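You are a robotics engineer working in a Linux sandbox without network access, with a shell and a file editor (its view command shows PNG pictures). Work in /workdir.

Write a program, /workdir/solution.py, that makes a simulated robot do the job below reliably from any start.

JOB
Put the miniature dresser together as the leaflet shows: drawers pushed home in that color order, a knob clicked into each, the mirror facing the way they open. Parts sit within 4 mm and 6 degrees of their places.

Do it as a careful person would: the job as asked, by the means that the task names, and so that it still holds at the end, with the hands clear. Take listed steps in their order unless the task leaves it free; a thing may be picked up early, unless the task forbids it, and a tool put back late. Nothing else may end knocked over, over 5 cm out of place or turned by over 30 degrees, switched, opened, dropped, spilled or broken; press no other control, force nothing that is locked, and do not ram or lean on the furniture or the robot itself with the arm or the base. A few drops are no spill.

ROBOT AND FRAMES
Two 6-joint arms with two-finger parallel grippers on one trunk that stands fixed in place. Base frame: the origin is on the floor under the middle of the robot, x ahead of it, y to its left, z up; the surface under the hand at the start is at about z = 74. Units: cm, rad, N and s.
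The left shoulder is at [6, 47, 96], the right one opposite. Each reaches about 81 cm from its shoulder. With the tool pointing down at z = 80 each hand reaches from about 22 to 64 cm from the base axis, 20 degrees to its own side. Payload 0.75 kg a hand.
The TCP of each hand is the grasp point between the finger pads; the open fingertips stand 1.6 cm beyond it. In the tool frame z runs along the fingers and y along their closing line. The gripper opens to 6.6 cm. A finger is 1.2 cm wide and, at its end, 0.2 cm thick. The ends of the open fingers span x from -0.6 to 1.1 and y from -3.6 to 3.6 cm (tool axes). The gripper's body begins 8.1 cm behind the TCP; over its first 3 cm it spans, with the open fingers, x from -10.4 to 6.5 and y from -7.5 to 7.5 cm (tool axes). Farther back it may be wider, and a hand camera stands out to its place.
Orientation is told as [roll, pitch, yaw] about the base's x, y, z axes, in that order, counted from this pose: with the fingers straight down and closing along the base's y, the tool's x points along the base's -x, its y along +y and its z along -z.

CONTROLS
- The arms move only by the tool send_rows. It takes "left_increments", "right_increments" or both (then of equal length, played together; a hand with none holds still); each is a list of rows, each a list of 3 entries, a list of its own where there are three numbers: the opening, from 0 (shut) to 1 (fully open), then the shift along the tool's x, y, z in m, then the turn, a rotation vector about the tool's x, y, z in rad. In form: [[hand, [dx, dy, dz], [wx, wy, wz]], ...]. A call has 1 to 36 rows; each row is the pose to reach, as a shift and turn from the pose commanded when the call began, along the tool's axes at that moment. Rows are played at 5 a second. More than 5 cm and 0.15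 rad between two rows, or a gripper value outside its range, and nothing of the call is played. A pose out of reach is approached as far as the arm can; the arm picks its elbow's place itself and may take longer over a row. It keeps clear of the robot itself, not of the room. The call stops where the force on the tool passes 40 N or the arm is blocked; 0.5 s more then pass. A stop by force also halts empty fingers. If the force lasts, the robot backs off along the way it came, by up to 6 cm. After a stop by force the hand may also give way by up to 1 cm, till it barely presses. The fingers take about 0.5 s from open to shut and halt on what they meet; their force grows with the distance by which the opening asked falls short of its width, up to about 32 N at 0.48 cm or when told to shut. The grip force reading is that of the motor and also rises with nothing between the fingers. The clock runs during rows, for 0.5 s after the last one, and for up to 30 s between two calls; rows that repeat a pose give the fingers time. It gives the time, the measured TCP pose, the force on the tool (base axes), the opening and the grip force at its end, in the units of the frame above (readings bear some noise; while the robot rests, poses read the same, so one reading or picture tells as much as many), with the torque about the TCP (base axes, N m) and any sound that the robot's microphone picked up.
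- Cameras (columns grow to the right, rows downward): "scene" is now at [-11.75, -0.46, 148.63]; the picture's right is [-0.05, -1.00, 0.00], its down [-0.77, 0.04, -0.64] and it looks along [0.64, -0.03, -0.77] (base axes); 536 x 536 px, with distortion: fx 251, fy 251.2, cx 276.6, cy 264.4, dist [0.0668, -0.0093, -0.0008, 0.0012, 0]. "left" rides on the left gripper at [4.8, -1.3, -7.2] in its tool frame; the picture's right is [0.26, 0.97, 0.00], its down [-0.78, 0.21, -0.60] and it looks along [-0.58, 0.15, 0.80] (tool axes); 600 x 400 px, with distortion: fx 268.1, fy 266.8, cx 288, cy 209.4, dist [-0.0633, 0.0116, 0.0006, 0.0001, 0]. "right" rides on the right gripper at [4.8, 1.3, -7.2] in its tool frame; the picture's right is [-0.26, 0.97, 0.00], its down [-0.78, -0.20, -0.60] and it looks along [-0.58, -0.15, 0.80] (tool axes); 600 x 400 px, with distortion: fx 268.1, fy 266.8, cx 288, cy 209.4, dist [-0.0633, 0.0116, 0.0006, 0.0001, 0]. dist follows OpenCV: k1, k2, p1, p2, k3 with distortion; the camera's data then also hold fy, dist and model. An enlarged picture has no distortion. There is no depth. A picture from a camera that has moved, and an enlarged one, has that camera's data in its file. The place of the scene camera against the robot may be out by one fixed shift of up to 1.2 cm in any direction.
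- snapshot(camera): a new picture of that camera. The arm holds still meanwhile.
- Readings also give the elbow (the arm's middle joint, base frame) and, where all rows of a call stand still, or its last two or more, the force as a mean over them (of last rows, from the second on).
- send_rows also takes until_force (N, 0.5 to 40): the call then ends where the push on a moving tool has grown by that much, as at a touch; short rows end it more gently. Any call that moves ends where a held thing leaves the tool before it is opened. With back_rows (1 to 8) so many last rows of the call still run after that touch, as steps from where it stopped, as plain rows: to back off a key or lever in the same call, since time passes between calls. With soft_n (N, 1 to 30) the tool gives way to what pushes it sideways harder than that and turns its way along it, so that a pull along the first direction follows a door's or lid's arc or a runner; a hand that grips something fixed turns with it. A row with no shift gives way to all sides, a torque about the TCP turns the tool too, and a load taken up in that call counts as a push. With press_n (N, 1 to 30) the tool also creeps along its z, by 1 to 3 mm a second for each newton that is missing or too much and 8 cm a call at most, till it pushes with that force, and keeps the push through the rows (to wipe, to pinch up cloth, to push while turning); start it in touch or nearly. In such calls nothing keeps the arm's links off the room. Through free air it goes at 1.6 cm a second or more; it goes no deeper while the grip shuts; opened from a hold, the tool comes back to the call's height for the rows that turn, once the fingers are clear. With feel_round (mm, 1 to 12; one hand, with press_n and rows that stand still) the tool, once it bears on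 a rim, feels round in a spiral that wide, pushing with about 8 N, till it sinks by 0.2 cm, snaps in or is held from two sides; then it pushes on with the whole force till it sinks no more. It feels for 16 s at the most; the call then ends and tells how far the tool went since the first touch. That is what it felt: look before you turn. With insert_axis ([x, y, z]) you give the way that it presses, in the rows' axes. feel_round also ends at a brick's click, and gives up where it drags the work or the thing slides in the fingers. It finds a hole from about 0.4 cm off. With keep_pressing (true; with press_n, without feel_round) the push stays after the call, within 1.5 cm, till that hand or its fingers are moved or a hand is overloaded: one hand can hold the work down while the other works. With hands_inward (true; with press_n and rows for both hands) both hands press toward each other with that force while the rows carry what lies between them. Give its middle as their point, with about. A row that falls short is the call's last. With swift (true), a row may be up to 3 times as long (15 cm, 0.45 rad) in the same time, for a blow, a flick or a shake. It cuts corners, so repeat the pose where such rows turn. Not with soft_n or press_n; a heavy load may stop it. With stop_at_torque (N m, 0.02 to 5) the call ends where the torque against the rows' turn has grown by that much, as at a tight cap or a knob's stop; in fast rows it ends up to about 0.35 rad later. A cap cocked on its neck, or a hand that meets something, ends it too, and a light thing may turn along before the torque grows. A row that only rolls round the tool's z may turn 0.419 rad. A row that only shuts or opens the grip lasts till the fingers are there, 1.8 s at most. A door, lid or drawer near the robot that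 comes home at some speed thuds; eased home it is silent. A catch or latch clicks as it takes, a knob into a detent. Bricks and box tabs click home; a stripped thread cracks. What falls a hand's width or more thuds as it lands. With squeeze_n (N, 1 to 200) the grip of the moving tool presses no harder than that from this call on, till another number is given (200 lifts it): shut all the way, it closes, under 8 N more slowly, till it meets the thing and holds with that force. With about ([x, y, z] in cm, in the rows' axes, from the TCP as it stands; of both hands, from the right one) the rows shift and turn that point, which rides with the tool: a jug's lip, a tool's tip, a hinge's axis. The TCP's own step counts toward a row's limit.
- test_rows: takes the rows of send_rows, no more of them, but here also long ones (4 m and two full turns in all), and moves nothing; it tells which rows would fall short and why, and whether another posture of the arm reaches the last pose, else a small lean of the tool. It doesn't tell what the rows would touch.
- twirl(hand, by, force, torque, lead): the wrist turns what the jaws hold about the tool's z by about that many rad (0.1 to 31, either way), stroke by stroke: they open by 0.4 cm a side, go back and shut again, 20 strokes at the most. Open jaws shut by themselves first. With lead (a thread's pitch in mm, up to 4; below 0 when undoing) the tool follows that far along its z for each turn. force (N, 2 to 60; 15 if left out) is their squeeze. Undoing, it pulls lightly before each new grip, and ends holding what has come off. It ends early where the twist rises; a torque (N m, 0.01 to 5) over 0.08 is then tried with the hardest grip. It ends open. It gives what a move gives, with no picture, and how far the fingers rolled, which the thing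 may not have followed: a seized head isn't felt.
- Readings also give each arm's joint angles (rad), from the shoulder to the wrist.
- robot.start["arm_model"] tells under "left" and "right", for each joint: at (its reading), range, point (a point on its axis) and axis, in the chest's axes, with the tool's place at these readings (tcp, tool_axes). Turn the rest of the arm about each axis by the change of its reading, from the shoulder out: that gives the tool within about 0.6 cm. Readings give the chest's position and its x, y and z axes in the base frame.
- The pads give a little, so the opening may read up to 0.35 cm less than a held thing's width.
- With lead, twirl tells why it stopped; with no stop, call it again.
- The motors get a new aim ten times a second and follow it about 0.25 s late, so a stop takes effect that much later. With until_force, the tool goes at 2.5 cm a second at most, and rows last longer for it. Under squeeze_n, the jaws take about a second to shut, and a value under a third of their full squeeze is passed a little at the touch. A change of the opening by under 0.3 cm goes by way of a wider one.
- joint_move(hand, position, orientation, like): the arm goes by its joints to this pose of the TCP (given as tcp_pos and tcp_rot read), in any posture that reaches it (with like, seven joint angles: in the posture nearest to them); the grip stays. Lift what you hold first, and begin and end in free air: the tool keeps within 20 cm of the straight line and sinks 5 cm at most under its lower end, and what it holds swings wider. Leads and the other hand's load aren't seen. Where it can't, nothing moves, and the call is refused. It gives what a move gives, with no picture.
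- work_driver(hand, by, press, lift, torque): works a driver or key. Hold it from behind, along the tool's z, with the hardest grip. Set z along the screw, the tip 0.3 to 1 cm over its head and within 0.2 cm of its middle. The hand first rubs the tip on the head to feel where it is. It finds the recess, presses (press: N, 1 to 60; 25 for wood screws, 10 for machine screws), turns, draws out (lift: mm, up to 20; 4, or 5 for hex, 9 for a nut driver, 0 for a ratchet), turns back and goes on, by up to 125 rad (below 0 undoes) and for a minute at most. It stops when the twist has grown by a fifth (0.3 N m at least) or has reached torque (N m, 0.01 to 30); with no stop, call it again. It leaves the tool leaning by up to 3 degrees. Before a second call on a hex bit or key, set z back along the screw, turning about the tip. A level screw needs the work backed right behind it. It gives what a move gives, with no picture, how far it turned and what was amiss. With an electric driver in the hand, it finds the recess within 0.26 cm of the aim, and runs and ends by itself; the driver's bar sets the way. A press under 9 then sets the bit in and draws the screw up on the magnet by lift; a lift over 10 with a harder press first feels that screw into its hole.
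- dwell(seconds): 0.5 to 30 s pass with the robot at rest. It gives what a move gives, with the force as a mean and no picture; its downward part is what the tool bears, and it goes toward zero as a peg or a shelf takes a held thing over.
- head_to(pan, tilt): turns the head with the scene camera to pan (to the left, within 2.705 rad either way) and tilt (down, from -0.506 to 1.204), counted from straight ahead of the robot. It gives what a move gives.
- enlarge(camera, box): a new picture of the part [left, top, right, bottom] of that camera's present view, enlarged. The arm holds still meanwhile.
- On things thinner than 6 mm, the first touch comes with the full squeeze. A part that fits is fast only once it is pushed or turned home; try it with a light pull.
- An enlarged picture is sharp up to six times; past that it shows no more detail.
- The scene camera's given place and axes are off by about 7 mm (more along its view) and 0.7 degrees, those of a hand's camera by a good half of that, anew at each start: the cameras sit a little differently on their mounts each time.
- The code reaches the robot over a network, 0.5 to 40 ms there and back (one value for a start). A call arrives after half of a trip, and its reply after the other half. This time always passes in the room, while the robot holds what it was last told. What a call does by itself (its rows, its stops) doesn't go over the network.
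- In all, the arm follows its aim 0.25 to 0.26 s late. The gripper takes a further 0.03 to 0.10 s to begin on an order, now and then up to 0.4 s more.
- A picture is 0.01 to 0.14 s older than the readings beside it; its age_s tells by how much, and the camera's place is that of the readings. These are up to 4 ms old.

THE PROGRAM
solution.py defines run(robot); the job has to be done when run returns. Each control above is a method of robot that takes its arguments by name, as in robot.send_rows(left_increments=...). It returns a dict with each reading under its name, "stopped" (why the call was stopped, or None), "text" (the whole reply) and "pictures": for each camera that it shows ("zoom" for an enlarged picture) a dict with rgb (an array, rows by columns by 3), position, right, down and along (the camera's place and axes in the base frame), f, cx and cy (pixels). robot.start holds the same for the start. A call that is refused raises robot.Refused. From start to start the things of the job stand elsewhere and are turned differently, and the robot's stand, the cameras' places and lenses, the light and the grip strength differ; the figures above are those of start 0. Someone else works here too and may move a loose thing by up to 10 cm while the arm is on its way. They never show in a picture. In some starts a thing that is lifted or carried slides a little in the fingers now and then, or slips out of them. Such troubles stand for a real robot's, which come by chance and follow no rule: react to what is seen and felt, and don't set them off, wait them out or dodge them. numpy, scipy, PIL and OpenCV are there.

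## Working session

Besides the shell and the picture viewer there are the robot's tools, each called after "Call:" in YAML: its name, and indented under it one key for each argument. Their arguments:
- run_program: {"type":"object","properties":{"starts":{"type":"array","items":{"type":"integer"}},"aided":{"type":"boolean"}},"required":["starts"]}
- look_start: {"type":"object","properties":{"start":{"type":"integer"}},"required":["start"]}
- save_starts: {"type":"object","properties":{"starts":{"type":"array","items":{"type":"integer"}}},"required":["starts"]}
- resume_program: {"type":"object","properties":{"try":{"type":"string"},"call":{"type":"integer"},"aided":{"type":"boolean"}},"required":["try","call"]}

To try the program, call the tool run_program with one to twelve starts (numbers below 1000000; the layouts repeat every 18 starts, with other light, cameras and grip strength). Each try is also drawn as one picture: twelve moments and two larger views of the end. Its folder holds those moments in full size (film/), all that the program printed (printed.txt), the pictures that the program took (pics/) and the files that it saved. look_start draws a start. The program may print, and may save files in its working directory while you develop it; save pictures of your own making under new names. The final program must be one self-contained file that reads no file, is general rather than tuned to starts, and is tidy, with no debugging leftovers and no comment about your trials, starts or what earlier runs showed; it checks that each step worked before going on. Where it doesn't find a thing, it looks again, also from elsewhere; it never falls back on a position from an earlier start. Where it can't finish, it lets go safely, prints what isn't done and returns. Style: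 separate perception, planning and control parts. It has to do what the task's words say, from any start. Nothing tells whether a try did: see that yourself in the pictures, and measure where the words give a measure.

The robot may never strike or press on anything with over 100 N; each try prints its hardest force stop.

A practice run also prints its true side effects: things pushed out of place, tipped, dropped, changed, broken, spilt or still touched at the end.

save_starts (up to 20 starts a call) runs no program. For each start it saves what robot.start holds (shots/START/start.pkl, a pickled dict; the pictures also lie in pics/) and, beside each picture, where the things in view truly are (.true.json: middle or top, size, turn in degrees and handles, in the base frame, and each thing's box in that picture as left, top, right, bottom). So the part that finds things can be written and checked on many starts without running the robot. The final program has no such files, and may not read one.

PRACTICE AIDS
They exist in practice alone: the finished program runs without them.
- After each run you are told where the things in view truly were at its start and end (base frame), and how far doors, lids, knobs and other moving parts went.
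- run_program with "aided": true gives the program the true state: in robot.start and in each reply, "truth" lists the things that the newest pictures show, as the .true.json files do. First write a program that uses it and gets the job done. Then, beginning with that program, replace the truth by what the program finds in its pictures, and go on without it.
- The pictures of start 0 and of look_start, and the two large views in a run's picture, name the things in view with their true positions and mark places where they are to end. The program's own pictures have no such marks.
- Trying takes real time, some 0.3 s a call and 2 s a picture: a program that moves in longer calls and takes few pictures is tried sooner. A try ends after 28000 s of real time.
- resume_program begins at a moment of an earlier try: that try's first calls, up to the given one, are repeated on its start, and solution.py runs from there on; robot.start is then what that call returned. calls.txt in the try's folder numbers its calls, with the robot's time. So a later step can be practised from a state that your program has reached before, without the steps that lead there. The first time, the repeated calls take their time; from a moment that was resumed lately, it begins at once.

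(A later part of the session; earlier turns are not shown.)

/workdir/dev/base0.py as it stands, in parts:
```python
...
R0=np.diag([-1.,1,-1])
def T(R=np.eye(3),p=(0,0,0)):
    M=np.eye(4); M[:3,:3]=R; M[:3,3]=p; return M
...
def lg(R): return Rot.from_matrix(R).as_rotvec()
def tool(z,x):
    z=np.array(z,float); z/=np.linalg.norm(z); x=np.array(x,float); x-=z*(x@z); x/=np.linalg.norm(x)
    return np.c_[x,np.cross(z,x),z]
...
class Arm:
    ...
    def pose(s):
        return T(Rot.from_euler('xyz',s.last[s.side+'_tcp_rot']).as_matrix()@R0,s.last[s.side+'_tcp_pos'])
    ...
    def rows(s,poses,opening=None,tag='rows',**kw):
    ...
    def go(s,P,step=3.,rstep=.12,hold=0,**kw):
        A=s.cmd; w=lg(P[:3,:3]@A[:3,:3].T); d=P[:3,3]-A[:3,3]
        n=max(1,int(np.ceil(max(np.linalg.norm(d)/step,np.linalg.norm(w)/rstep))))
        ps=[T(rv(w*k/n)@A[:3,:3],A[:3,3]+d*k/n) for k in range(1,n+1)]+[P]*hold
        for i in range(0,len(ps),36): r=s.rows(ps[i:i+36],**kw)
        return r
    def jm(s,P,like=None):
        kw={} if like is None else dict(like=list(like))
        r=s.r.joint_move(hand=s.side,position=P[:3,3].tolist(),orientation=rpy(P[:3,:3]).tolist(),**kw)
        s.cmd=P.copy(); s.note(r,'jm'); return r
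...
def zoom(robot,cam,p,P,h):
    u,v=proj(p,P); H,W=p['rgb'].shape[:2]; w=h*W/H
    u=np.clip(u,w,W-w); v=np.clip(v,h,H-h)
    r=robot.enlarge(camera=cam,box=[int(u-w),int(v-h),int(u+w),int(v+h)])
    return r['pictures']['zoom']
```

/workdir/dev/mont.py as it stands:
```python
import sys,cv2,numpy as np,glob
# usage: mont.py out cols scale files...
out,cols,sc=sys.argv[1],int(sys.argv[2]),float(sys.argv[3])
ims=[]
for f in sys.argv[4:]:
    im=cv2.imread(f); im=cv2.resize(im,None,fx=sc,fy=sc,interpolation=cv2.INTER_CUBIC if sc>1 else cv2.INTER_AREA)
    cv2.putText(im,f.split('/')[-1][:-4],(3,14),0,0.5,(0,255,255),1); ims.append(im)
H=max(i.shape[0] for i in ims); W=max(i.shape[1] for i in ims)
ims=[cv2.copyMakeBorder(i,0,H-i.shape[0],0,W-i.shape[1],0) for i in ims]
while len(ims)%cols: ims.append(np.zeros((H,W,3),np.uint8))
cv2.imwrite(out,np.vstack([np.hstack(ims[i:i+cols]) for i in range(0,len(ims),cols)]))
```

```bash
cd /workdir; head -c 6000 runs/004_start1/printed.txt
```

```text
{'stopped': None, 'text': "right hand would fall short: row 2, 3, 4, 5, 6, 7, 8, 9, 10, 11, 12, 13, 14, 15 (row 2: the arm would meet the robot's body; short by 11.3 cm and 0.0 rad; no clear posture reaches the last pose from here)", 'right hand would fall short': "row 2, 3, 4, 5, 6, 7, 8, 9, 10, 11, 12, 13, 14, 15 (row 2: the arm would meet the robot's body; short by 11.3 cm and 0.0 rad; no clear posture reaches the last pose from here)", 'truth': [{'name': 'miniature dresser', 'centre': [49.8, -2.2, 85.7], 'size': [13.4, 10.2, 23.4], 'yaw': -90.0, 'tilt': 0, 'foot_top_z': [74.0, 97.3]}, {'name': 'shelf board', 'centre': [40.0, -18.7, 78.6], 'size': [11.5, 8.9, 0.5], 'yaw': -90.0, 'tilt': 90, 'foot_top_z': [74.2, 83.1]}, {'name': 'shelf board', 'centre': [46.0, -18.7, 78.6], 'size':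 [11.5, 8.9, 0.5], 'yaw': -90.0, 'tilt': 90, 'foot_top_z': [74.2, 83.1]}, {'name': 'shelf board', 'centre': [52.0, -18.7, 78.6], 'size': [11.5, 8.9, 0.5], 'yaw': -90.0, 'tilt': 90, 'foot_top_z': [74.2, 83.1]}, {'name': 'dresser top', 'centre': [49.4, -32.7, 75.2], 'size': [14.0, 10.9, 2.4], 'yaw': -2.0, 'tilt': 0, 'foot_top_z': [74.0, 76.4]}, {'name': 'oval mirror', 'centre': [34.0, -18.7, 78.3], 'size': [5.8, 0.8, 8.1], 'yaw': -90.0, 'tilt': 0, 'foot_top_z': [74.3, 82.4]}, {'name': 'blue drawer', 'centre': [40.3, 14.9, 78.4], 'size': [10.6, 4.0, 8.9], 'yaw': -176.0, 'tilt': 0, 'foot_top_z': [74.0, 82.9]}, {'name': 'teal drawer', 'centre': [48.6, 23.1, 78.4], 'size': [10.6, 4.0, 8.9], 'yaw': -8.0, 'tilt': 0, 'foot_top_z': [74.0, 82.9]}, {'name': 'green drawer', 'centre': [33.3, 26.4, 78.4], 'size': [10.6, 4.0, 8.9], 'yaw': -172.0, 'tilt': 0, 'foot_top_z': [74.0, 82.9]}, {'name': 'cream drawer', 'centre': [53.3, 12.2, 78.4], 'size': [10.6, 4.0, 8.9], 'yaw': -102.0, 'tilt': 0, 'foot_top_z': [74.0, 82.9]}, {'name': 'copper knob', 'centre': [27.9, -29.1, 75.4], 'size': [1.7, 1.7, 2.8], 'yaw': 157.0, 'tilt': 0, 'foot_top_z': [74.0, 76.7]}, {'name': 'copper knob', 'centre': [36.3, -40.7, 75.4], 'size': [1.7, 1.7, 2.8], 'yaw': -108.0, 'tilt': 0, 'foot_top_z': [74.0, 76.7]}, {'name': 'copper knob', 'centre': [36.4, -0.9, 75.4], 'size': [1.7, 1.7, 2.8], 'yaw': -36.0, 'tilt': 0, 'foot_top_z': [74.0, 76.7]}, {'name': 'copper knob', 'centre': [29.0, -16.3, 75.4], 'size': [1.7, 1.7, 2.8], 'yaw': 127.0, 'tilt': 0, 'foot_top_z': [74.0, 76.7]}, {'name': 'door key', 'centre': [36.3, 37.5, 77.5], 'size': [2.6, 1.5, 6.7], 'yaw': -90.0, 'tilt': 0, 'foot_top_z': [74.2, 80.9]}, {'name': 'thumb nut', 'centre': [33.0, 44.0, 74.8], 'size': [1.9, 1.9, 1.6], 'yaw': 90.0, 'tilt': 0, 'foot_top_z': [74.0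, 75.6]}], 'pictures': {}}
0 0 79 ["[(36, 'body')]", "[(36, 'body')]", "[(36, 'body')]", "[(36, 'body')]", "[(36, 'body')]"]
0 0 82 ["[(36, 'body')]", "[(36, 'body')]", "[(36, 'body')]", "[(36, 'body')]", "[(36, 'body')]"]
0 0 87 ["[(36, 'body')]", "[(34, 'body')]", "[(34, 'body')]", "[(34, 'body')]", "[(34, 'body')]"]
0 0 92 ['[]', '[]', '[]', '[]', '[]']
0 0 97 ['[]', '[]', '[]', '[]', '[]']
0 180 79 ['[]', '[]', '[]', '[]', '[]']
0 180 82 ['[]', '[]', '[]', '[]', '[]']
0 180 87 ['[]', '[]', '[]', '[]', '[]']
0 180 92 ['[]', '[]', '[]', '[]', '[]']
0 180 97 ['[]', '[]', '[]', '[]', '[]']
20 0 79 ["[(36, 'body')]", "[(36, 'body')]", "[(36, 'body')]", "[(36, 'body')]", "[(36, 'body')]"]
20 0 82 ["[(36, 'body')]", "[(36, 'body')]", "[(36, 'body')]", "[(36, 'body')]", "[(36, 'body')]"]
20 0 87 ["[(34, 'body')]", "[(32, 'body')]", "[(32, 'body')]", "[(32, 'body')]", "[(32, 'body')]"]
20 0 92 ['[]', '[]', '[]', '[]', '[]']
20 0 97 ['[]', '[]', '[]', '[]', '[]']
20 180 79 ['[]', '[]', '[]', '[]', '[]']
20 180 82 ['[]', '[]', '[]', '[]', '[]']
20 180 87 ['[]', '[]', '[]', '[]', '[]']
20 180 92 ['[]', '[]', '[]', '[]', '[]']
20 180 97 ['[]', '[]', '[]', '[]', '[]']
40 0 79 ["[(36, 'body')]", "[(36, 'body')]", "[(36, 'body')]", "[(36, 'body')]", "[(36, 'body')]"]
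40 0 82 ["[(36, 'body')]", "[(36, 'body')]", "[(36, 'body')]", "[(36, 'body')]", '[]']
40 0 87 ["[(30, 'body')]", "[(30, 'body')]", "[(30, 'body')]", "[(30, 'body')]", '[]']
40 0 92 ['[]', '[]', '[]', '[]', '[]']
40 0 97 ['[]', '[]', '[]', '[]', '[]']
40 180 79 ['[]', '[]', '[]', '[]', '[]']
40 180 82 ['[]', '[]', '[]', '[]', '[]']
40 180 87 ['[]', '[]', '[]', '[]', '[]']
40 180 92 ['[]', '[]', '[]', '[]', '[]']
40 180 97 ['[]', '[]', '[]', '[]', '[]']
time 78.00090527534485
```

```bash
cd /workdir; python3 - <<'EOF'
import pickle,re
log=pickle.load(open('/workdir/runs/004_start1/log.pkl','rb'))
for l in log:
    if l['y'] in (0,) or (l['y']==-24 and l['yaw']==40):
        t=l['text'].replace('right hand would fall short: ','').replace(', ',',')
        print(l['yaw'],l['roll'],l['z'],l['y'],t[:230])
EOF
```

```text
Traceback (most recent call last):
  File "<stdin>", line 4, in <module>
KeyError: 'y'
```

```bash
cd /workdir; python3 - <<'EOF'
import pickle,re
log=pickle.load(open('/workdir/runs/004_start1/log.pkl','rb'))
for l in log:
    if 'y' in l and (l['y'] in (0,) or (l['y']==-24 and l['yaw']==40 and l['roll']==0)):
        t=l['text'].replace('right hand would fall short: ','').replace(', ',',')
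        print(l['yaw'],l['roll'],l['z'],l['y'],t[:230])
EOF
```

```text
0 0 79 0 row 2,3,4,5,6,7,8,9,10,11,12,13,14,15 (row 2: the arm would meet the robot's body; short by 9.4 cm and 0.0 rad; no clear posture reaches the last pose from here)
0 0 82 0 row 2,3,4,5,6,7,8,9,10,11,12,13,14,15 (row 2: the arm would meet the robot's body; short by 6.2 cm and 0.0 rad; no clear posture reaches the last pose from here)
0 0 87 0 row 3,4,5,6,7,8,9,10,11,12,13,14,15 (row 3: the arm would meet the robot's body; short by 1.8 cm and 0.0 rad; no clear posture reaches the last pose from here)
0 0 92 0 every row is in reach
0 0 97 0 every row is in reach
0 180 79 0 row 1,2,3,4,5,6,7,8,9,10,11,12,13,14,15 (row 1: joint 6 at its end (1 is at the shoulder); short by 0.1 cm and 0.89 rad; no clear posture reaches the last pose from here)
0 180 82 0 row 1,2,3,4,5,6,7,8,9,10,11,12,13,14,15 (row 1: joint 6 at its end (1 is at the shoulder); short by 0.1 cm and 0.89 rad; no clear posture reaches the last pose from here)
0 180 87 0 row 1,2,3,4,5,6,7,8,9,10,11,12,13,14,15 (row 1: joint 6 at its end (1 is at the shoulder); short by 0.1 cm and 0.89 rad; no clear posture reaches the last pose from here)
0 180 92 0 row 1,2,3,4,5,6,7,8,9,10,11,12,13,14,15 (row 1: joint 6 at its end (1 is at the shoulder); short by 0.1 cm and 0.89 rad; another posture of the arm reaches the last pose)
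0 180 97 0 row 1,2,3,4,5,6,7,8,9,10,11,12,13,14,15 (row 1: joint 6 at its end (1 is at the shoulder); short by 0.1 cm and 0.89 rad; another posture of the arm reaches the last pose)
20 0 79 0 row 2,3,4,5,6,7,8,9,10,11,12,13,14,15 (row 2: the arm would meet the robot's body; short by 8.4 cm and 0.0 rad; no clear posture reaches the last pose from here)
20 0 82 0 row 2,3,4,5,6,7,8,9,10,11,12,13,14,15 (row 2: the arm would meet the robot's body; short by 5.1 cm and 0.0 rad; no clear posture reaches the last pose from here)
20 0 87 0 row 4,5,6,7,8,9,10,11,12,13,14,15 (row 4: the arm would meet the robot's body; short by 1.6 cm and 0.0 rad; no clear posture reaches the last pose from here)
20 0 92 0 every row is in reach
20 0 97 0 every row is in reach
20 180 79 0 row 1,2,3,4,5,6,7,8,9,10,11,12,13,14,15 (row 1: joint 6 at its end (1 is at the shoulder); short by 0.2 cm and 0.908 rad; no clear posture reaches the last pose from here)
20 180 82 0 row 1,2,3,4,5,6,7,8,9,10,11,12,13,14,15 (row 1: joint 6 at its end (1 is at the shoulder); short by 0.2 cm and 0.908 rad; no clear posture reaches the last pose from here)
20 180 87 0 row 1,2,3,4,5,6,7,8,9,10,11,12,13,14,15 (row 1: joint 6 at its end (1 is at the shoulder); short by 0.2 cm and 0.908 rad; no clear posture reaches the last pose from here)
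20 180 92 0 row 1,2,3,4,5,6,7,8,9,10,11,12,13,14,15 (row 1: joint 6 at its end (1 is at the shoulder); short by 0.2 cm and 0.908 rad; another posture of the arm reaches the last pose)
20 180 97 0 row 1,2,3,4,5,6,7,8,9,10,11,12,13,14,15 (row 1: joint 6 at its end (1 is at the shoulder); short by 0.2 cm and 0.908 rad; another posture of the arm reaches the last pose)
40 0 79 0 row 2,3,4,5,6,7,8,9,10,11,12,13,14,15 (row 2: the arm would meet the robot's body; short by 7.0 cm and 0.0 rad; no clear posture reaches the last pose from here)
40 0 79 -24 row 2,3,4,5,6,7,8,9,10,11,12,13,14,15 (row 2: the arm would meet the robot's body; short by 7.5 cm and 0.0 rad; no clear posture reaches the last pose from here)
40 0 82 0 row 2,3,4,5,6,7,8,9,10,11,12,13,14,15 (row 2: the arm would meet the robot's body; short by 3.4 cm and 0.0 rad; no clear posture reaches the last pose from here)
40 0 82 -24 row 2,3,4,5,6,7,8,9,10,11,12,13,14,15 (row 2: joint 4 at its end (1 is at the shoulder); short by 4.8 cm and 0.0 rad; no clear posture reaches the last pose from here)
40 0 87 0 row 5,6,7,8,9,10,11,12,13,14,15 (row 5: the arm would meet the robot's body; short by 1.0 cm and 0.0 rad; no clear posture reaches the last pose from here)
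40 0 87 -24 row 2,3,5,6,7,8,9,10,11,12,13,14,15 (row 2: joint 4 at its end (1 is at the shoulder); short by 3.8 cm and 0.017 rad; no clear posture reaches the last pose from here)
40 0 92 0 every row is in reach
40 0 92 -24 row 2,3,8,9,10,11,12,13,14,15 (row 2: joint 4 at its end (1 is at the shoulder); short by 3.3 cm and 0.017 rad; another posture of the arm reaches the last pose)
40 0 97 0 every row is in reach
40 0 97 -24 row 2,3 (row 2: joint 4 at its end (1 is at the shoulder); short by 3.2 cm and 0.0 rad; another posture of the arm reaches the last pose)
40 180 79 0 row 1,2,3,4,5,6,7,8,9,10,11,12,13,14,15 (row 1: joint 6 at its end (1 is at the shoulder); short by 0.2 cm and 0.925 rad; no clear posture reaches the last pose from here)
40 180 82 0 row 1,2,3,4,5,6,7,8,9,10,11,12,13,14,15 (row 1: joint 6 at its end (1 is at the shoulder); short by 0.2 cm and 0.925 rad; no clear posture reaches the last pose from here)
40 180 87 0 row 1,2,3,4,5,6,7,8,9,10,11,12,13,14,15 (row 1: joint 6 at its end (1 is at the shoulder); short by 0.2 cm and 0.925 rad; no clear posture reaches the last pose from here)
40 180 92 0 row 1,2,3,4,5,6,7,8,9,10,11,12,13,14,15 (row 1: joint 6 at its end (1 is at the shoulder); short by 0.2 cm and 0.925 rad; another posture of the arm reaches the last pose)
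40 180 97 0 row 1,2,3,4,5,6,7,8,9,10,11,12,13,14,15 (row 1: joint 6 at its end (1 is at the shoulder); short by 0.2 cm and 0.925 rad; another posture of the arm reaches the last pose)
```

```bash
cd /workdir
cd dev; cat > e3.py <<'EOF'
CAM={'right':np.array([4.8,1.3,-7.2]),'left':np.array([4.8,-1.3,-7.2])}
def look(A,target,z,x,D,hs,extra=()):
    R=tool(z,x); s=1 if A.side=='right' else -1
    ray=np.array([-0.3,-0.05*s,1]); ray/=np.linalg.norm(ray)
    p=np.array(target)-R@(CAM[A.side]+ray*D)
    print('look',A.side,target,p)
    try:
        A.jm(T(R,p))
    except Exception as e:
        print('refused',e); return
    pic=A.r.snapshot(camera=A.side)['pictures'][A.side]
    for h in hs: zoom(A.r,A.side,pic,target,h)
    for P,h in extra: zoom(A.r,A.side,pic,P,h)
def up(A,z=108):
    P=A.cmd.copy()
    if P[2,3]<z: P[2,3]=z; A.go(P)
def weigh(A):
    r=A.r.dwell(seconds=0.6); print(A.side,r[A.side+'_ft_force'],r.get(A.side+'_mean force'),r[A.side+'_gripper_width'],r[A.side+'_grip_force'])
def run(robot):
    log=[]; R=Arm(robot,'right',log); L=Arm(robot,'left',log)
    robot.head_to(pan=0.0,tilt=0.85)
    L.go(T(R0,[28,35,108]))
    R.go(T(R0,[28,-15,108]))
    # carcass front, top
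    look(R,[45,-2.2,88],[1,0,-.15],[0,0,1],24,[125],[([45,-8,87],34),([45,3.6,87],34),([45,-8,77],45),([45,-8,97],40)])
    look(R,[49.8,-2.2,97],[.45,.45,-1],[-1,-1,0],19,[110],[([46.5,-8,97],34)])
    R.jm(T(R0,[35,-30,105]))
    look(R,[49.4,-32.7,75],[.1,0,-1],[-1,0,0],22,[115,50])
    look(R,[27.9,-29.1,75.4],[.1,-.7,-.55],[0,0,-1],17,[34])
    R.jm(T(R0,[30,-25,100]))
    look(L,[33.3,26.4,80],[0,-.2,-1],[0,1,0],22,[110])
    L.jm(T(R0,[28,30,105]))
    # lift mirror, shelf, top and show them to the other cameras
    Rs=tool([0,0,-1],[0,-1,0])
    for name,p,Rg in(('mirror',[34,-18.7,80.8],Rs),('shelf',[40,-18.7,82.3],Rs)):
        p=np.array(p)
        R.jm(T(Rg,p+[0,0,10])); R.rows([R.cmd]*3,opening=0.6)
        robot.snapshot(camera='right')
        R.go(T(Rg,p+[0,0,0.4]),step=1.5,hold=2); robot.snapshot(camera='right')
        R.rows([R.cmd],opening=0); print(R.last['text'])
        R.go(T(Rg,p+[0,0,14]),step=1.5); weigh(R)
        pic=robot.snapshot(camera='right')['pictures']['right']
        zoom(robot,'right',pic,p+[0,0,10],120)
        look(L,p+[0,0,10],[.8,-1,-.1],[0,0,1],20,[90,45])
        L.jm(T(R0,[25,20,105]))
        R.go(T(Rg,p+[0,0,3]),step=1.5)
        R.go(T(Rg,p+[0,0,0.4]),step=.5,hold=2); print(R.last['text'])
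        R.rows([R.cmd]*2,opening=0.6)
        R.go(T(Rg,p+[0,0,12]),step=1.5)
    pickle.dump(log,open('log.pkl','wb'))
EOF
cat base0.py e3.py > ../solution.py
```

```text
(no output)
```

Call:
run_program:
  starts: [1]
  aided: true

```text
start 1: the program ran to its end; ended at 61 s after 56 calls; force stops 1, the hardest at 49 N; side effects: none; picture: runs/005_start1/film.png
truly, at the start (base frame, cm): miniature dresser middle [49.8, -2.2, 85.7], turned -90.0 degrees; shelf board middle [40.0, -18.7, 78.6], turned -90.0 degrees; shelf board middle [46.0, -18.7, 78.6], turned -90.0 degrees; shelf board middle [52.0, -18.7, 78.6], turned -90.0 degrees; dresser top middle [49.4, -32.7, 75.2], turned -2.0 degrees; oval mirror middle [34.0, -18.7, 78.3], turned -90.0 degrees; blue drawer middle [40.3, 14.9, 78.4], turned -176.0 degrees; teal drawer middle [48.6, 23.1, 78.4], turned -8.0 degrees; green drawer middle [33.3, 26.4, 78.4], turned -172.0 degrees; cream drawer middle [53.3, 12.2, 78.4], turned -102.0 degrees; copper knob middle [27.9, -29.1, 75.4], turned 157.0 degrees; copper knob middle [36.3, -40.7, 75.4], turned -108.0 degrees; copper knob middle [36.4, -0.9, 75.4], turned -36.0 degrees; copper knob middle [29.0, -16.3, 75.4], turned 127.0 degrees; leaflet middle [64.1, 13.8, 99.5], turned -90.0 degrees; door key middle [36.3, 37.5, 77.5], turned -90.0 degrees
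truly, at the end (base frame, cm): miniature dresser middle [49.8, -2.2, 85.7], turned -90.0 degrees; shelf board middle [40.1, -18.6, 80.0], turned -86.0 degrees; shelf board middle [46.0, -18.7, 78.6], turned -90.0 degrees; shelf board middle [52.0, -18.7, 78.6], turned -90.0 degrees; dresser top middle [49.4, -32.7, 75.2], turned -2.0 degrees; oval mirror middle [34.0, -18.7, 78.3], turned -90.0 degrees; blue drawer middle [40.3, 14.9, 78.4], turned -176.0 degrees; teal drawer middle [48.6, 23.1, 78.4], turned -8.0 degrees; green drawer middle [33.3, 26.4, 78.4], turned -172.0 degrees; cream drawer middle [53.3, 12.2, 78.4], turned -102.0 degrees; copper knob middle [27.9, -29.1, 75.4], turned 157.0 degrees; copper knob middle [36.3, -40.7, 75.4], turned -108.0 degrees; copper knob middle [36.4, -0.9, 75.4], turned -36.0 degrees; copper knob middle [29.0, -16.3, 75.4], turned 127.0 degrees; door key middle [36.3, 37.5, 77.5], turned -90.0 degrees; thumb nut middle [33.0, 44.0, 74.8], turned 90.0 degrees
4.4, 126.43]
right_tcp_pos: [34.23, -18.65, 82.17]
right_tcp_rot: [-0.007, -0.007, 1.568]
right_ft_force: [-2.2, -2.5, 23.5]
right_mean force: [-1.63, -2.15, 23.66]
right_moment: [-0.3, 0.41, -0.06]
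right_gripper_width: 0.73
right_grip_force: 25.6
right_joint angles: [0.787, 0.389, 0.0, 1.881, 0.0, 0.86, -0.778]
right_elbow: [17.9, -35.01, 121.51]
right joints allow a turn about the tool's z of: [3.84, -2.269]
chest position: [-0.04, 0.01, 95.99]
chest axes: [[1.0, 0.0, 0.0003], [0.0, 1.0, 0.0], [-0.0003, 0.0, 1.0]]
head pan, tilt: [0.002, 0.848]
stops so far: 1, the hardest at 49 N
t: 42.0
left_tcp_pos: [24.93, 20.2, 104.48]
left_tcp_rot: [0.016, 0.012, -0.002]
left_ft_force: [-2.4, 4.6, -2.1]
left_mean force: [-2.31, 3.91, -1.9]
left_moment: [-0.04, -0.07, -0.14]
left_gripper_width: 6.6
left_grip_force: 0.0
left_joint angles: [0.955, -0.089, 0.0, 1.724, 0.002, 1.525, 0.951]
left_elbow: [7.9, 44.31, 126.4]
right_tcp_pos: [39.82, -18.75, 82.32]
right_tcp_rot: [0.005, 0.005, 1.565]
right_ft_force: [3.1, 2.9, 3.3]
right_mean force: [2.18, 2.21, 4.15]
right_moment: [-0.2, 0.08, -0.13]
right_gripper_width: 0.43
right_grip_force: 25.8
right_joint angles: [0.696, 0.501, 0.0, 1.679, -0.002, 0.97, -0.869]
right_elbow: [21.1, -34.39, 119.5]
right joints allow a turn about the tool's z of: [3.84, -2.094]
chest position: [-0.01, 0.01, 95.99]
chest axes: [[1.0, 0.0, 0.0], [0.0, 1.0, 0.0], [0.0, 0.0, 1.0]]
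head pan, tilt: [0.002, 0.848]
stops so far: 1, the hardest at 49 N
right [0.2, 0.2, -4.8] [-0.42, 0.06, -5.72] 0.4 25.8
look left [ 40.  -18.7  92.3] [32.345 -9.681 94.167]
t: 57.5
left_tcp_pos: [24.88, 20.05, 103.93]
left_tcp_rot: [0.03, 0.02, -0.007]
left_ft_force: [-0.4, -1.0, -4.4]
left_mean force: [0.39, -0.74, -3.9]
left_moment: [-0.03, -0.12, -0.12]
left_gripper_width: 6.6
left_grip_force: 0.1
left_joint angles: [0.96, -0.073, 0.0, 1.728, -0.002, 1.524, 0.953]
left_elbow: [8.11, 43.87, 126.4]
right_tcp_pos: [40.3, -18.74, 83.7]
right_tcp_rot: [-0.011, -0.007, 1.564]
right_ft_force: [0.1, -1.7, 21.4]
right_mean force: [-0.18, -0.72, 21.18]
right_moment: [-0.31, 0.45, -0.08]
right_gripper_width: 0.43
right_grip_force: 26.1
right_joint angles: [0.691, 0.475, 0.0, 1.67, -0.003, 0.984, -0.873]
right_elbow: [20.7, -34.9, 119.99]
right joints allow a turn about the tool's z of: [3.84, -2.094]
chest position: [-0.04, 0.01, 95.99]
chest axes: [[1.0, 0.0, 0.0004], [0.0, 1.0, 0.0], [-0.0004, 0.0, 1.0]]
head pan, tilt: [0.002, 0.848]
stops so far: 1, the hardest at 49 N
```

```bash
cd /workdir; grep -v -E "^(left_|chest|head|right_elbow|right_joint|right_moment)" runs/005_start1/printed.txt; ls runs/005_start1/pics/*.png | xargs -n1 basename | tr '\n' ' '
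```

```text
look right [45, -2.2, 88] [29.723 -2.048 92.403]
refused it found no way there; nothing moved
look right [49.8, -2.2, 97] [ 45.519  -7.034 105.911]
look right [49.4, -32.7, 75] [ 46.515 -32.948  88.629]
look right [27.9, -29.1, 75.4] [ 26.399 -22.038  80.903]
look left [33.3, 26.4, 80] [33.548 30.601 93.282]
t: 24.1
right_tcp_pos: [33.97, -18.85, 80.9]
right_tcp_rot: [0.005, 0.004, 1.561]
right_ft_force: [3.5, 2.7, 4.5]
right_mean force: [1.99, 2.26, 3.99]
right_gripper_width: 0.73
right_grip_force: 26.1
right joints allow a turn about the tool's z of: [3.84, -2.269]
stops so far: 1, the hardest at 49 N
right [-0.1, -1.1, -4.6] [-0.18, -0.75, -5.73] 0.69 25.9
look left [ 34.  -18.7  90.8] [26.345 -9.681 92.667]
refused it found no way there; nothing moved
t: 33.2
right_tcp_pos: [34.23, -18.65, 82.17]
right_tcp_rot: [-0.007, -0.007, 1.568]
right_ft_force: [-2.2, -2.5, 23.5]
right_mean force: [-1.63, -2.15, 23.66]
right_gripper_width: 0.73
right_grip_force: 25.6
right joints allow a turn about the tool's z of: [3.84, -2.269]
stops so far: 1, the hardest at 49 N
t: 42.0
right_tcp_pos: [39.82, -18.75, 82.32]
right_tcp_rot: [0.005, 0.005, 1.565]
right_ft_force: [3.1, 2.9, 3.3]
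right_mean force: [2.18, 2.21, 4.15]
right_gripper_width: 0.43
right_grip_force: 25.8
right joints allow a turn about the tool's z of: [3.84, -2.094]
stops so far: 1, the hardest at 49 N
right [0.2, 0.2, -4.8] [-0.42, 0.06, -5.72] 0.4 25.8
look left [ 40.  -18.7  92.3] [32.345 -9.681 94.167]
t: 57.5
right_tcp_pos: [40.3, -18.74, 83.7]
right_tcp_rot: [-0.011, -0.007, 1.564]
right_ft_force: [0.1, -1.7, 21.4]
right_mean force: [-0.18, -0.72, 21.18]
right_gripper_width: 0.43
right_grip_force: 26.1
right joints allow a turn about the tool's z of: [3.84, -2.094]
stops so far: 1, the hardest at 49 N
000_left.png 000_right.png 000_scene.png 007_right.png 008_zoom.png 009_zoom.png 012_right.png 013_zoom.png 014_zoom.png 017_right.png 018_zoom.png 021_left.png 022_zoom.png 027_right.png 030_right.png 034_right.png 035_zoom.png 046_right.png 049_right.png 053_right.png 054_zoom.png 057_left.png 058_zoom.png 059_zoom.png 
```

```bash
cd /workdir; python3 - <<'EOF'
import pickle,re
log=pickle.load(open('/workdir/runs/005_start1/log.pkl','rb'))
for l in log:
    if l['stopped']: print(l['tag'],l['cmd'][:3,3],l['stopped'],l[l['side']+'_tcp_pos'],l[l['side']+'_ft_force'],l['text'][-400:])
EOF
P=runs/005_start1/pics; python3 dev/mont.py v/a.png 3 1 $P/00[7-9]*.png $P/01*.png $P/02[1-2]*.png; python3 dev/mont.py v/b.png 3 1 $P/027*.png $P/0[3-5]*.png
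```

```text
jm [ 26.39937382 -22.03766908  80.90257213] stopped (right hand): the force on the tool passed its limit at 49 N (the readings are from after the stop); the commanded pose is now the measured one [36.03, -25.88, 82.41] [10.6, 7.0, -2.5] , 1.656, -0.513, 1.459, 2.512]
right_elbow: [20.3, -29.59, 116.7]
chest position: [-0.02, 0.02, 95.99]
chest axes: [[1.0, -0.0001, -0.0001], [0.0001, 1.0, 0.0], [0.0001, 0.0, 1.0]]
head pan, tilt: [0.002, 0.848]
stops so far: 1, the hardest at 49 N
stopped (right hand): the force on the tool passed its limit at 49 N (the readings are from after the stop); the commanded pose is now the measured one
```

View /workdir/v/a.png

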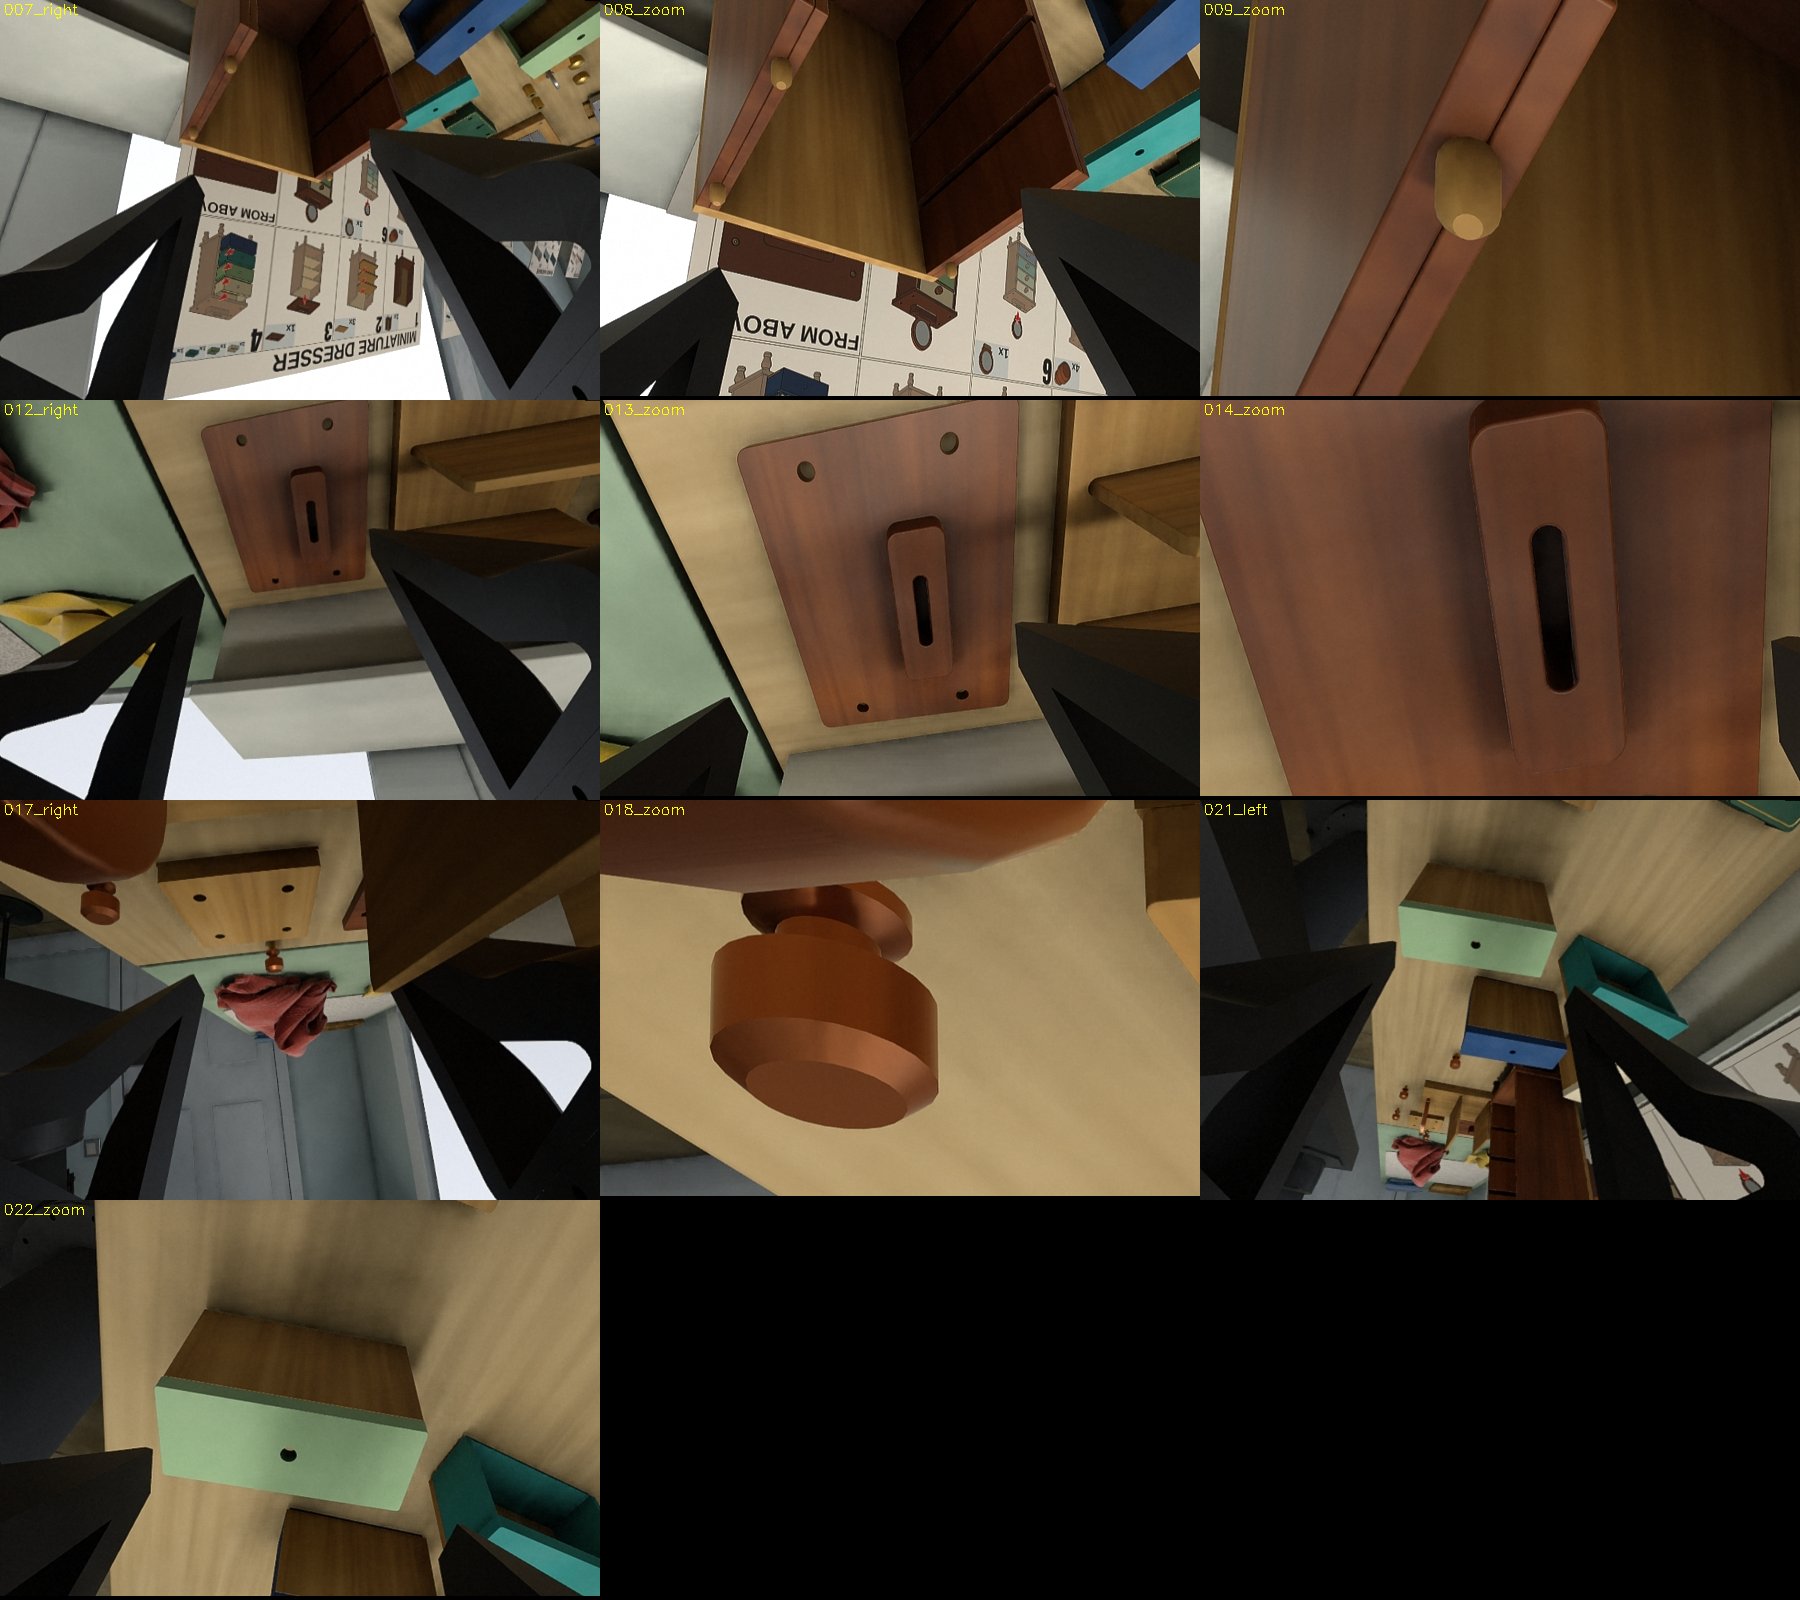

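View /workdir/v/b.png

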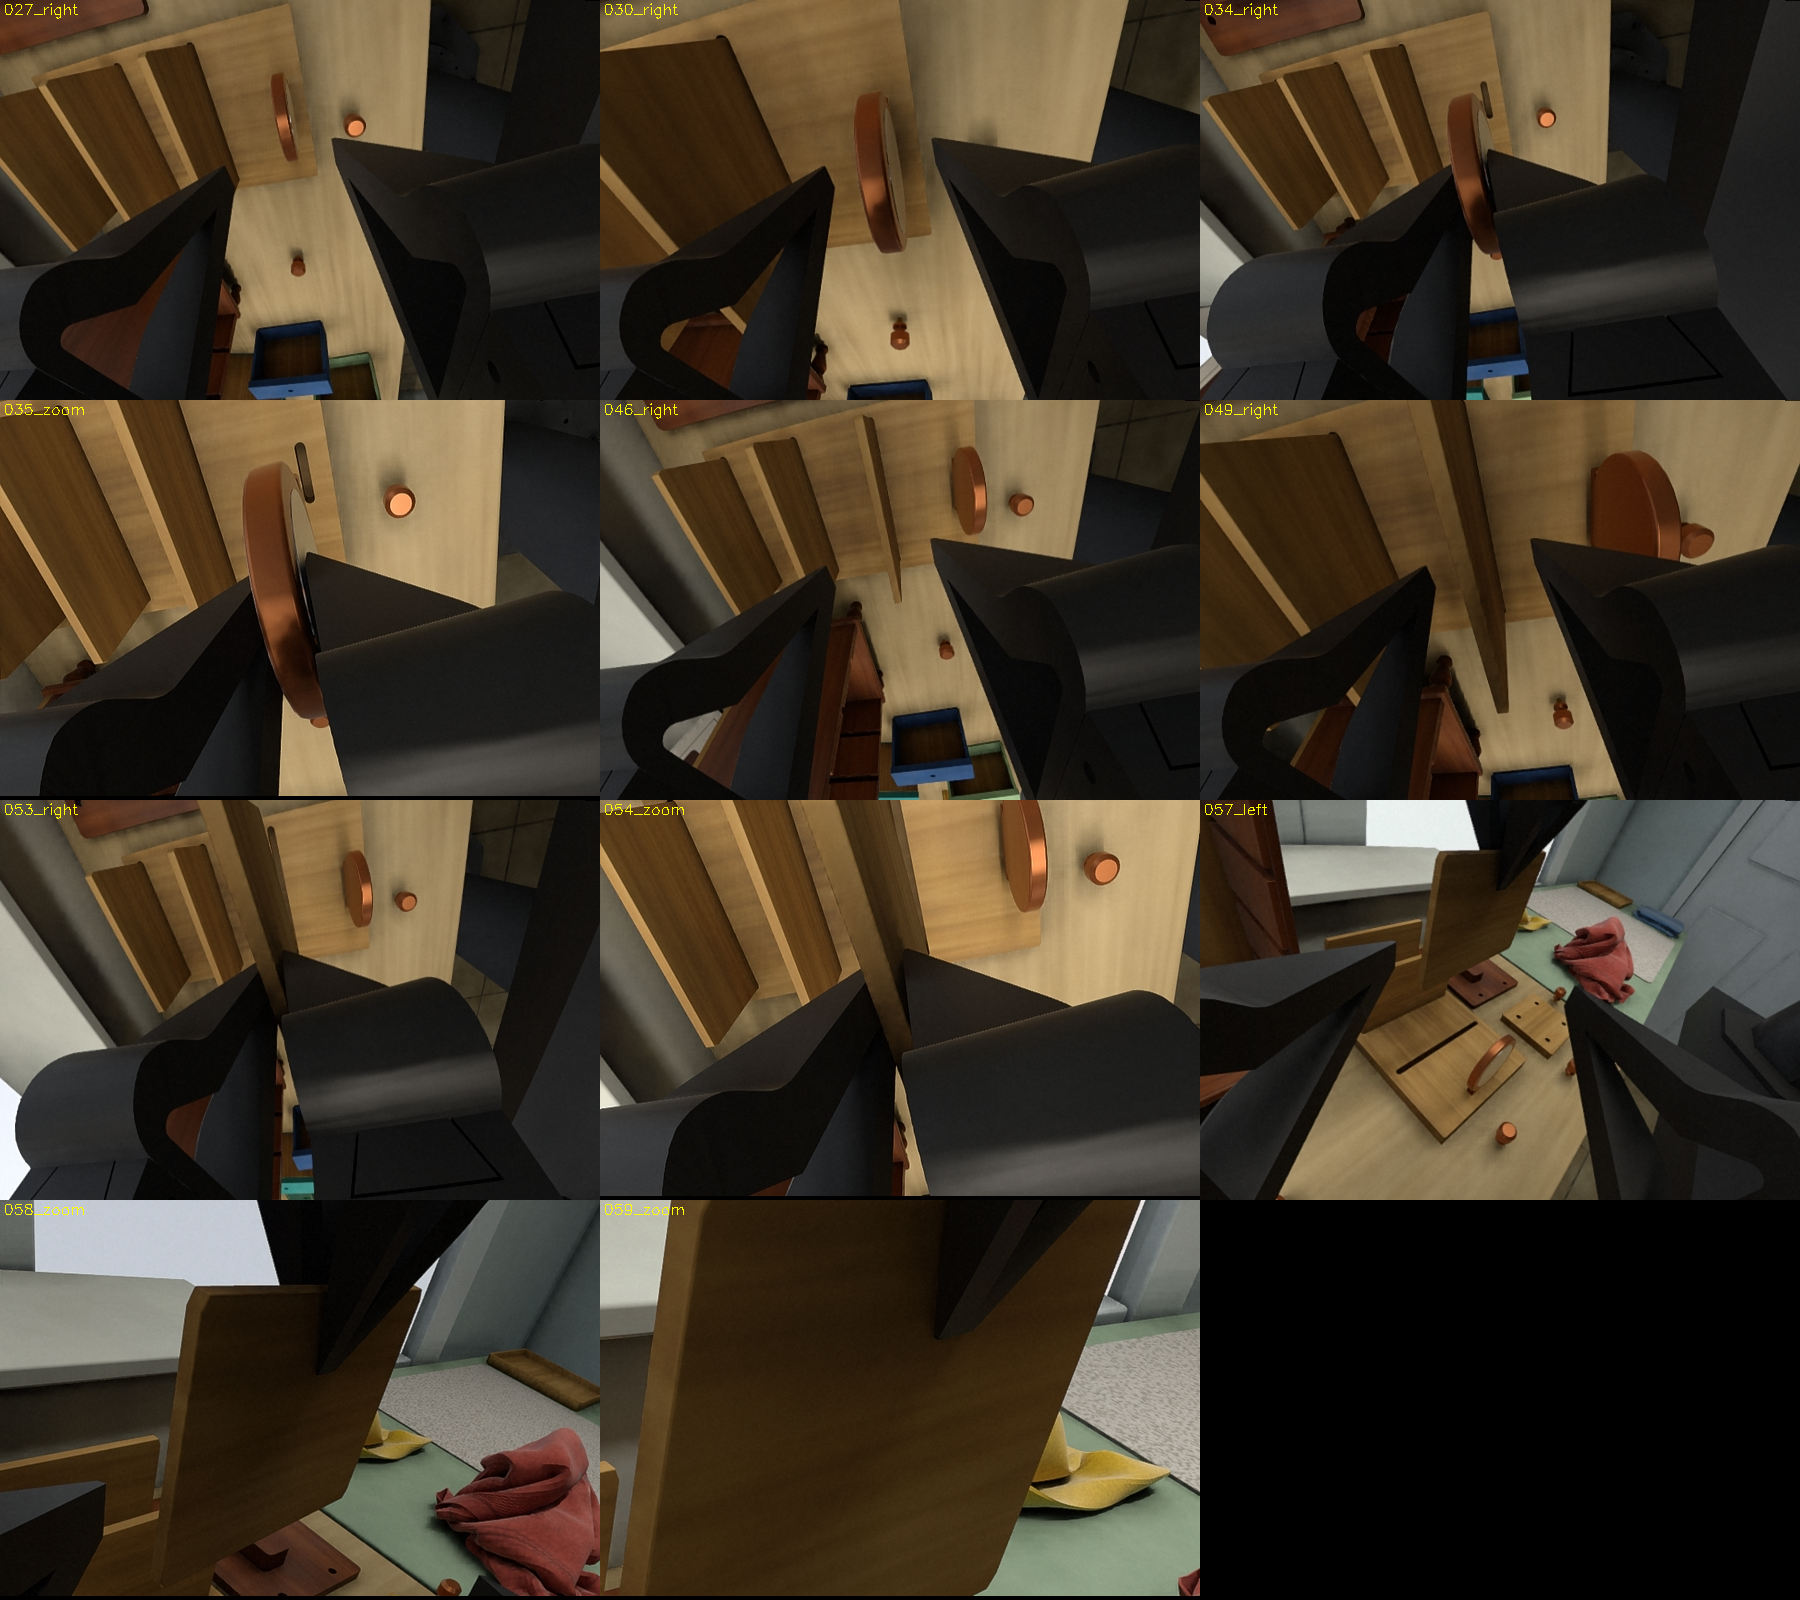

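```bash
cd /workdir/dev
cat > e4.py <<'EOF'
def run(robot):
    log=[]; R=Arm(robot,'right',log); L=Arm(robot,'left',log)
    def rows(A,P,n):
        D=np.linalg.inv(A.cmd)@P
        return [[1.0,(D[:3,3]*k/n/100).tolist(),(lg(D[:3,:3])*k/n).tolist()] for k in range(1,n+1)]
    robot.send_rows(left_increments=rows(L,T(R0,[26,40,110]),9),right_increments=rows(R,T(R0,[26,-42,110]),9))
    robot.head_to(pan=0.0,tilt=0.9)
    r=robot.snapshot(camera='scene'); p=r['pictures']['scene']
    out=dict(full=p,tiles=[],truth=r['truth'])
    for y in (30,8,-14,-36):
        out['tiles'].append(zoom(robot,'scene',p,[41,y,81],62))
    pickle.dump(out,open('survey.pkl','wb'))
EOF
cat base0.py e4.py > ../solution.py
```

```text
(no output)
```

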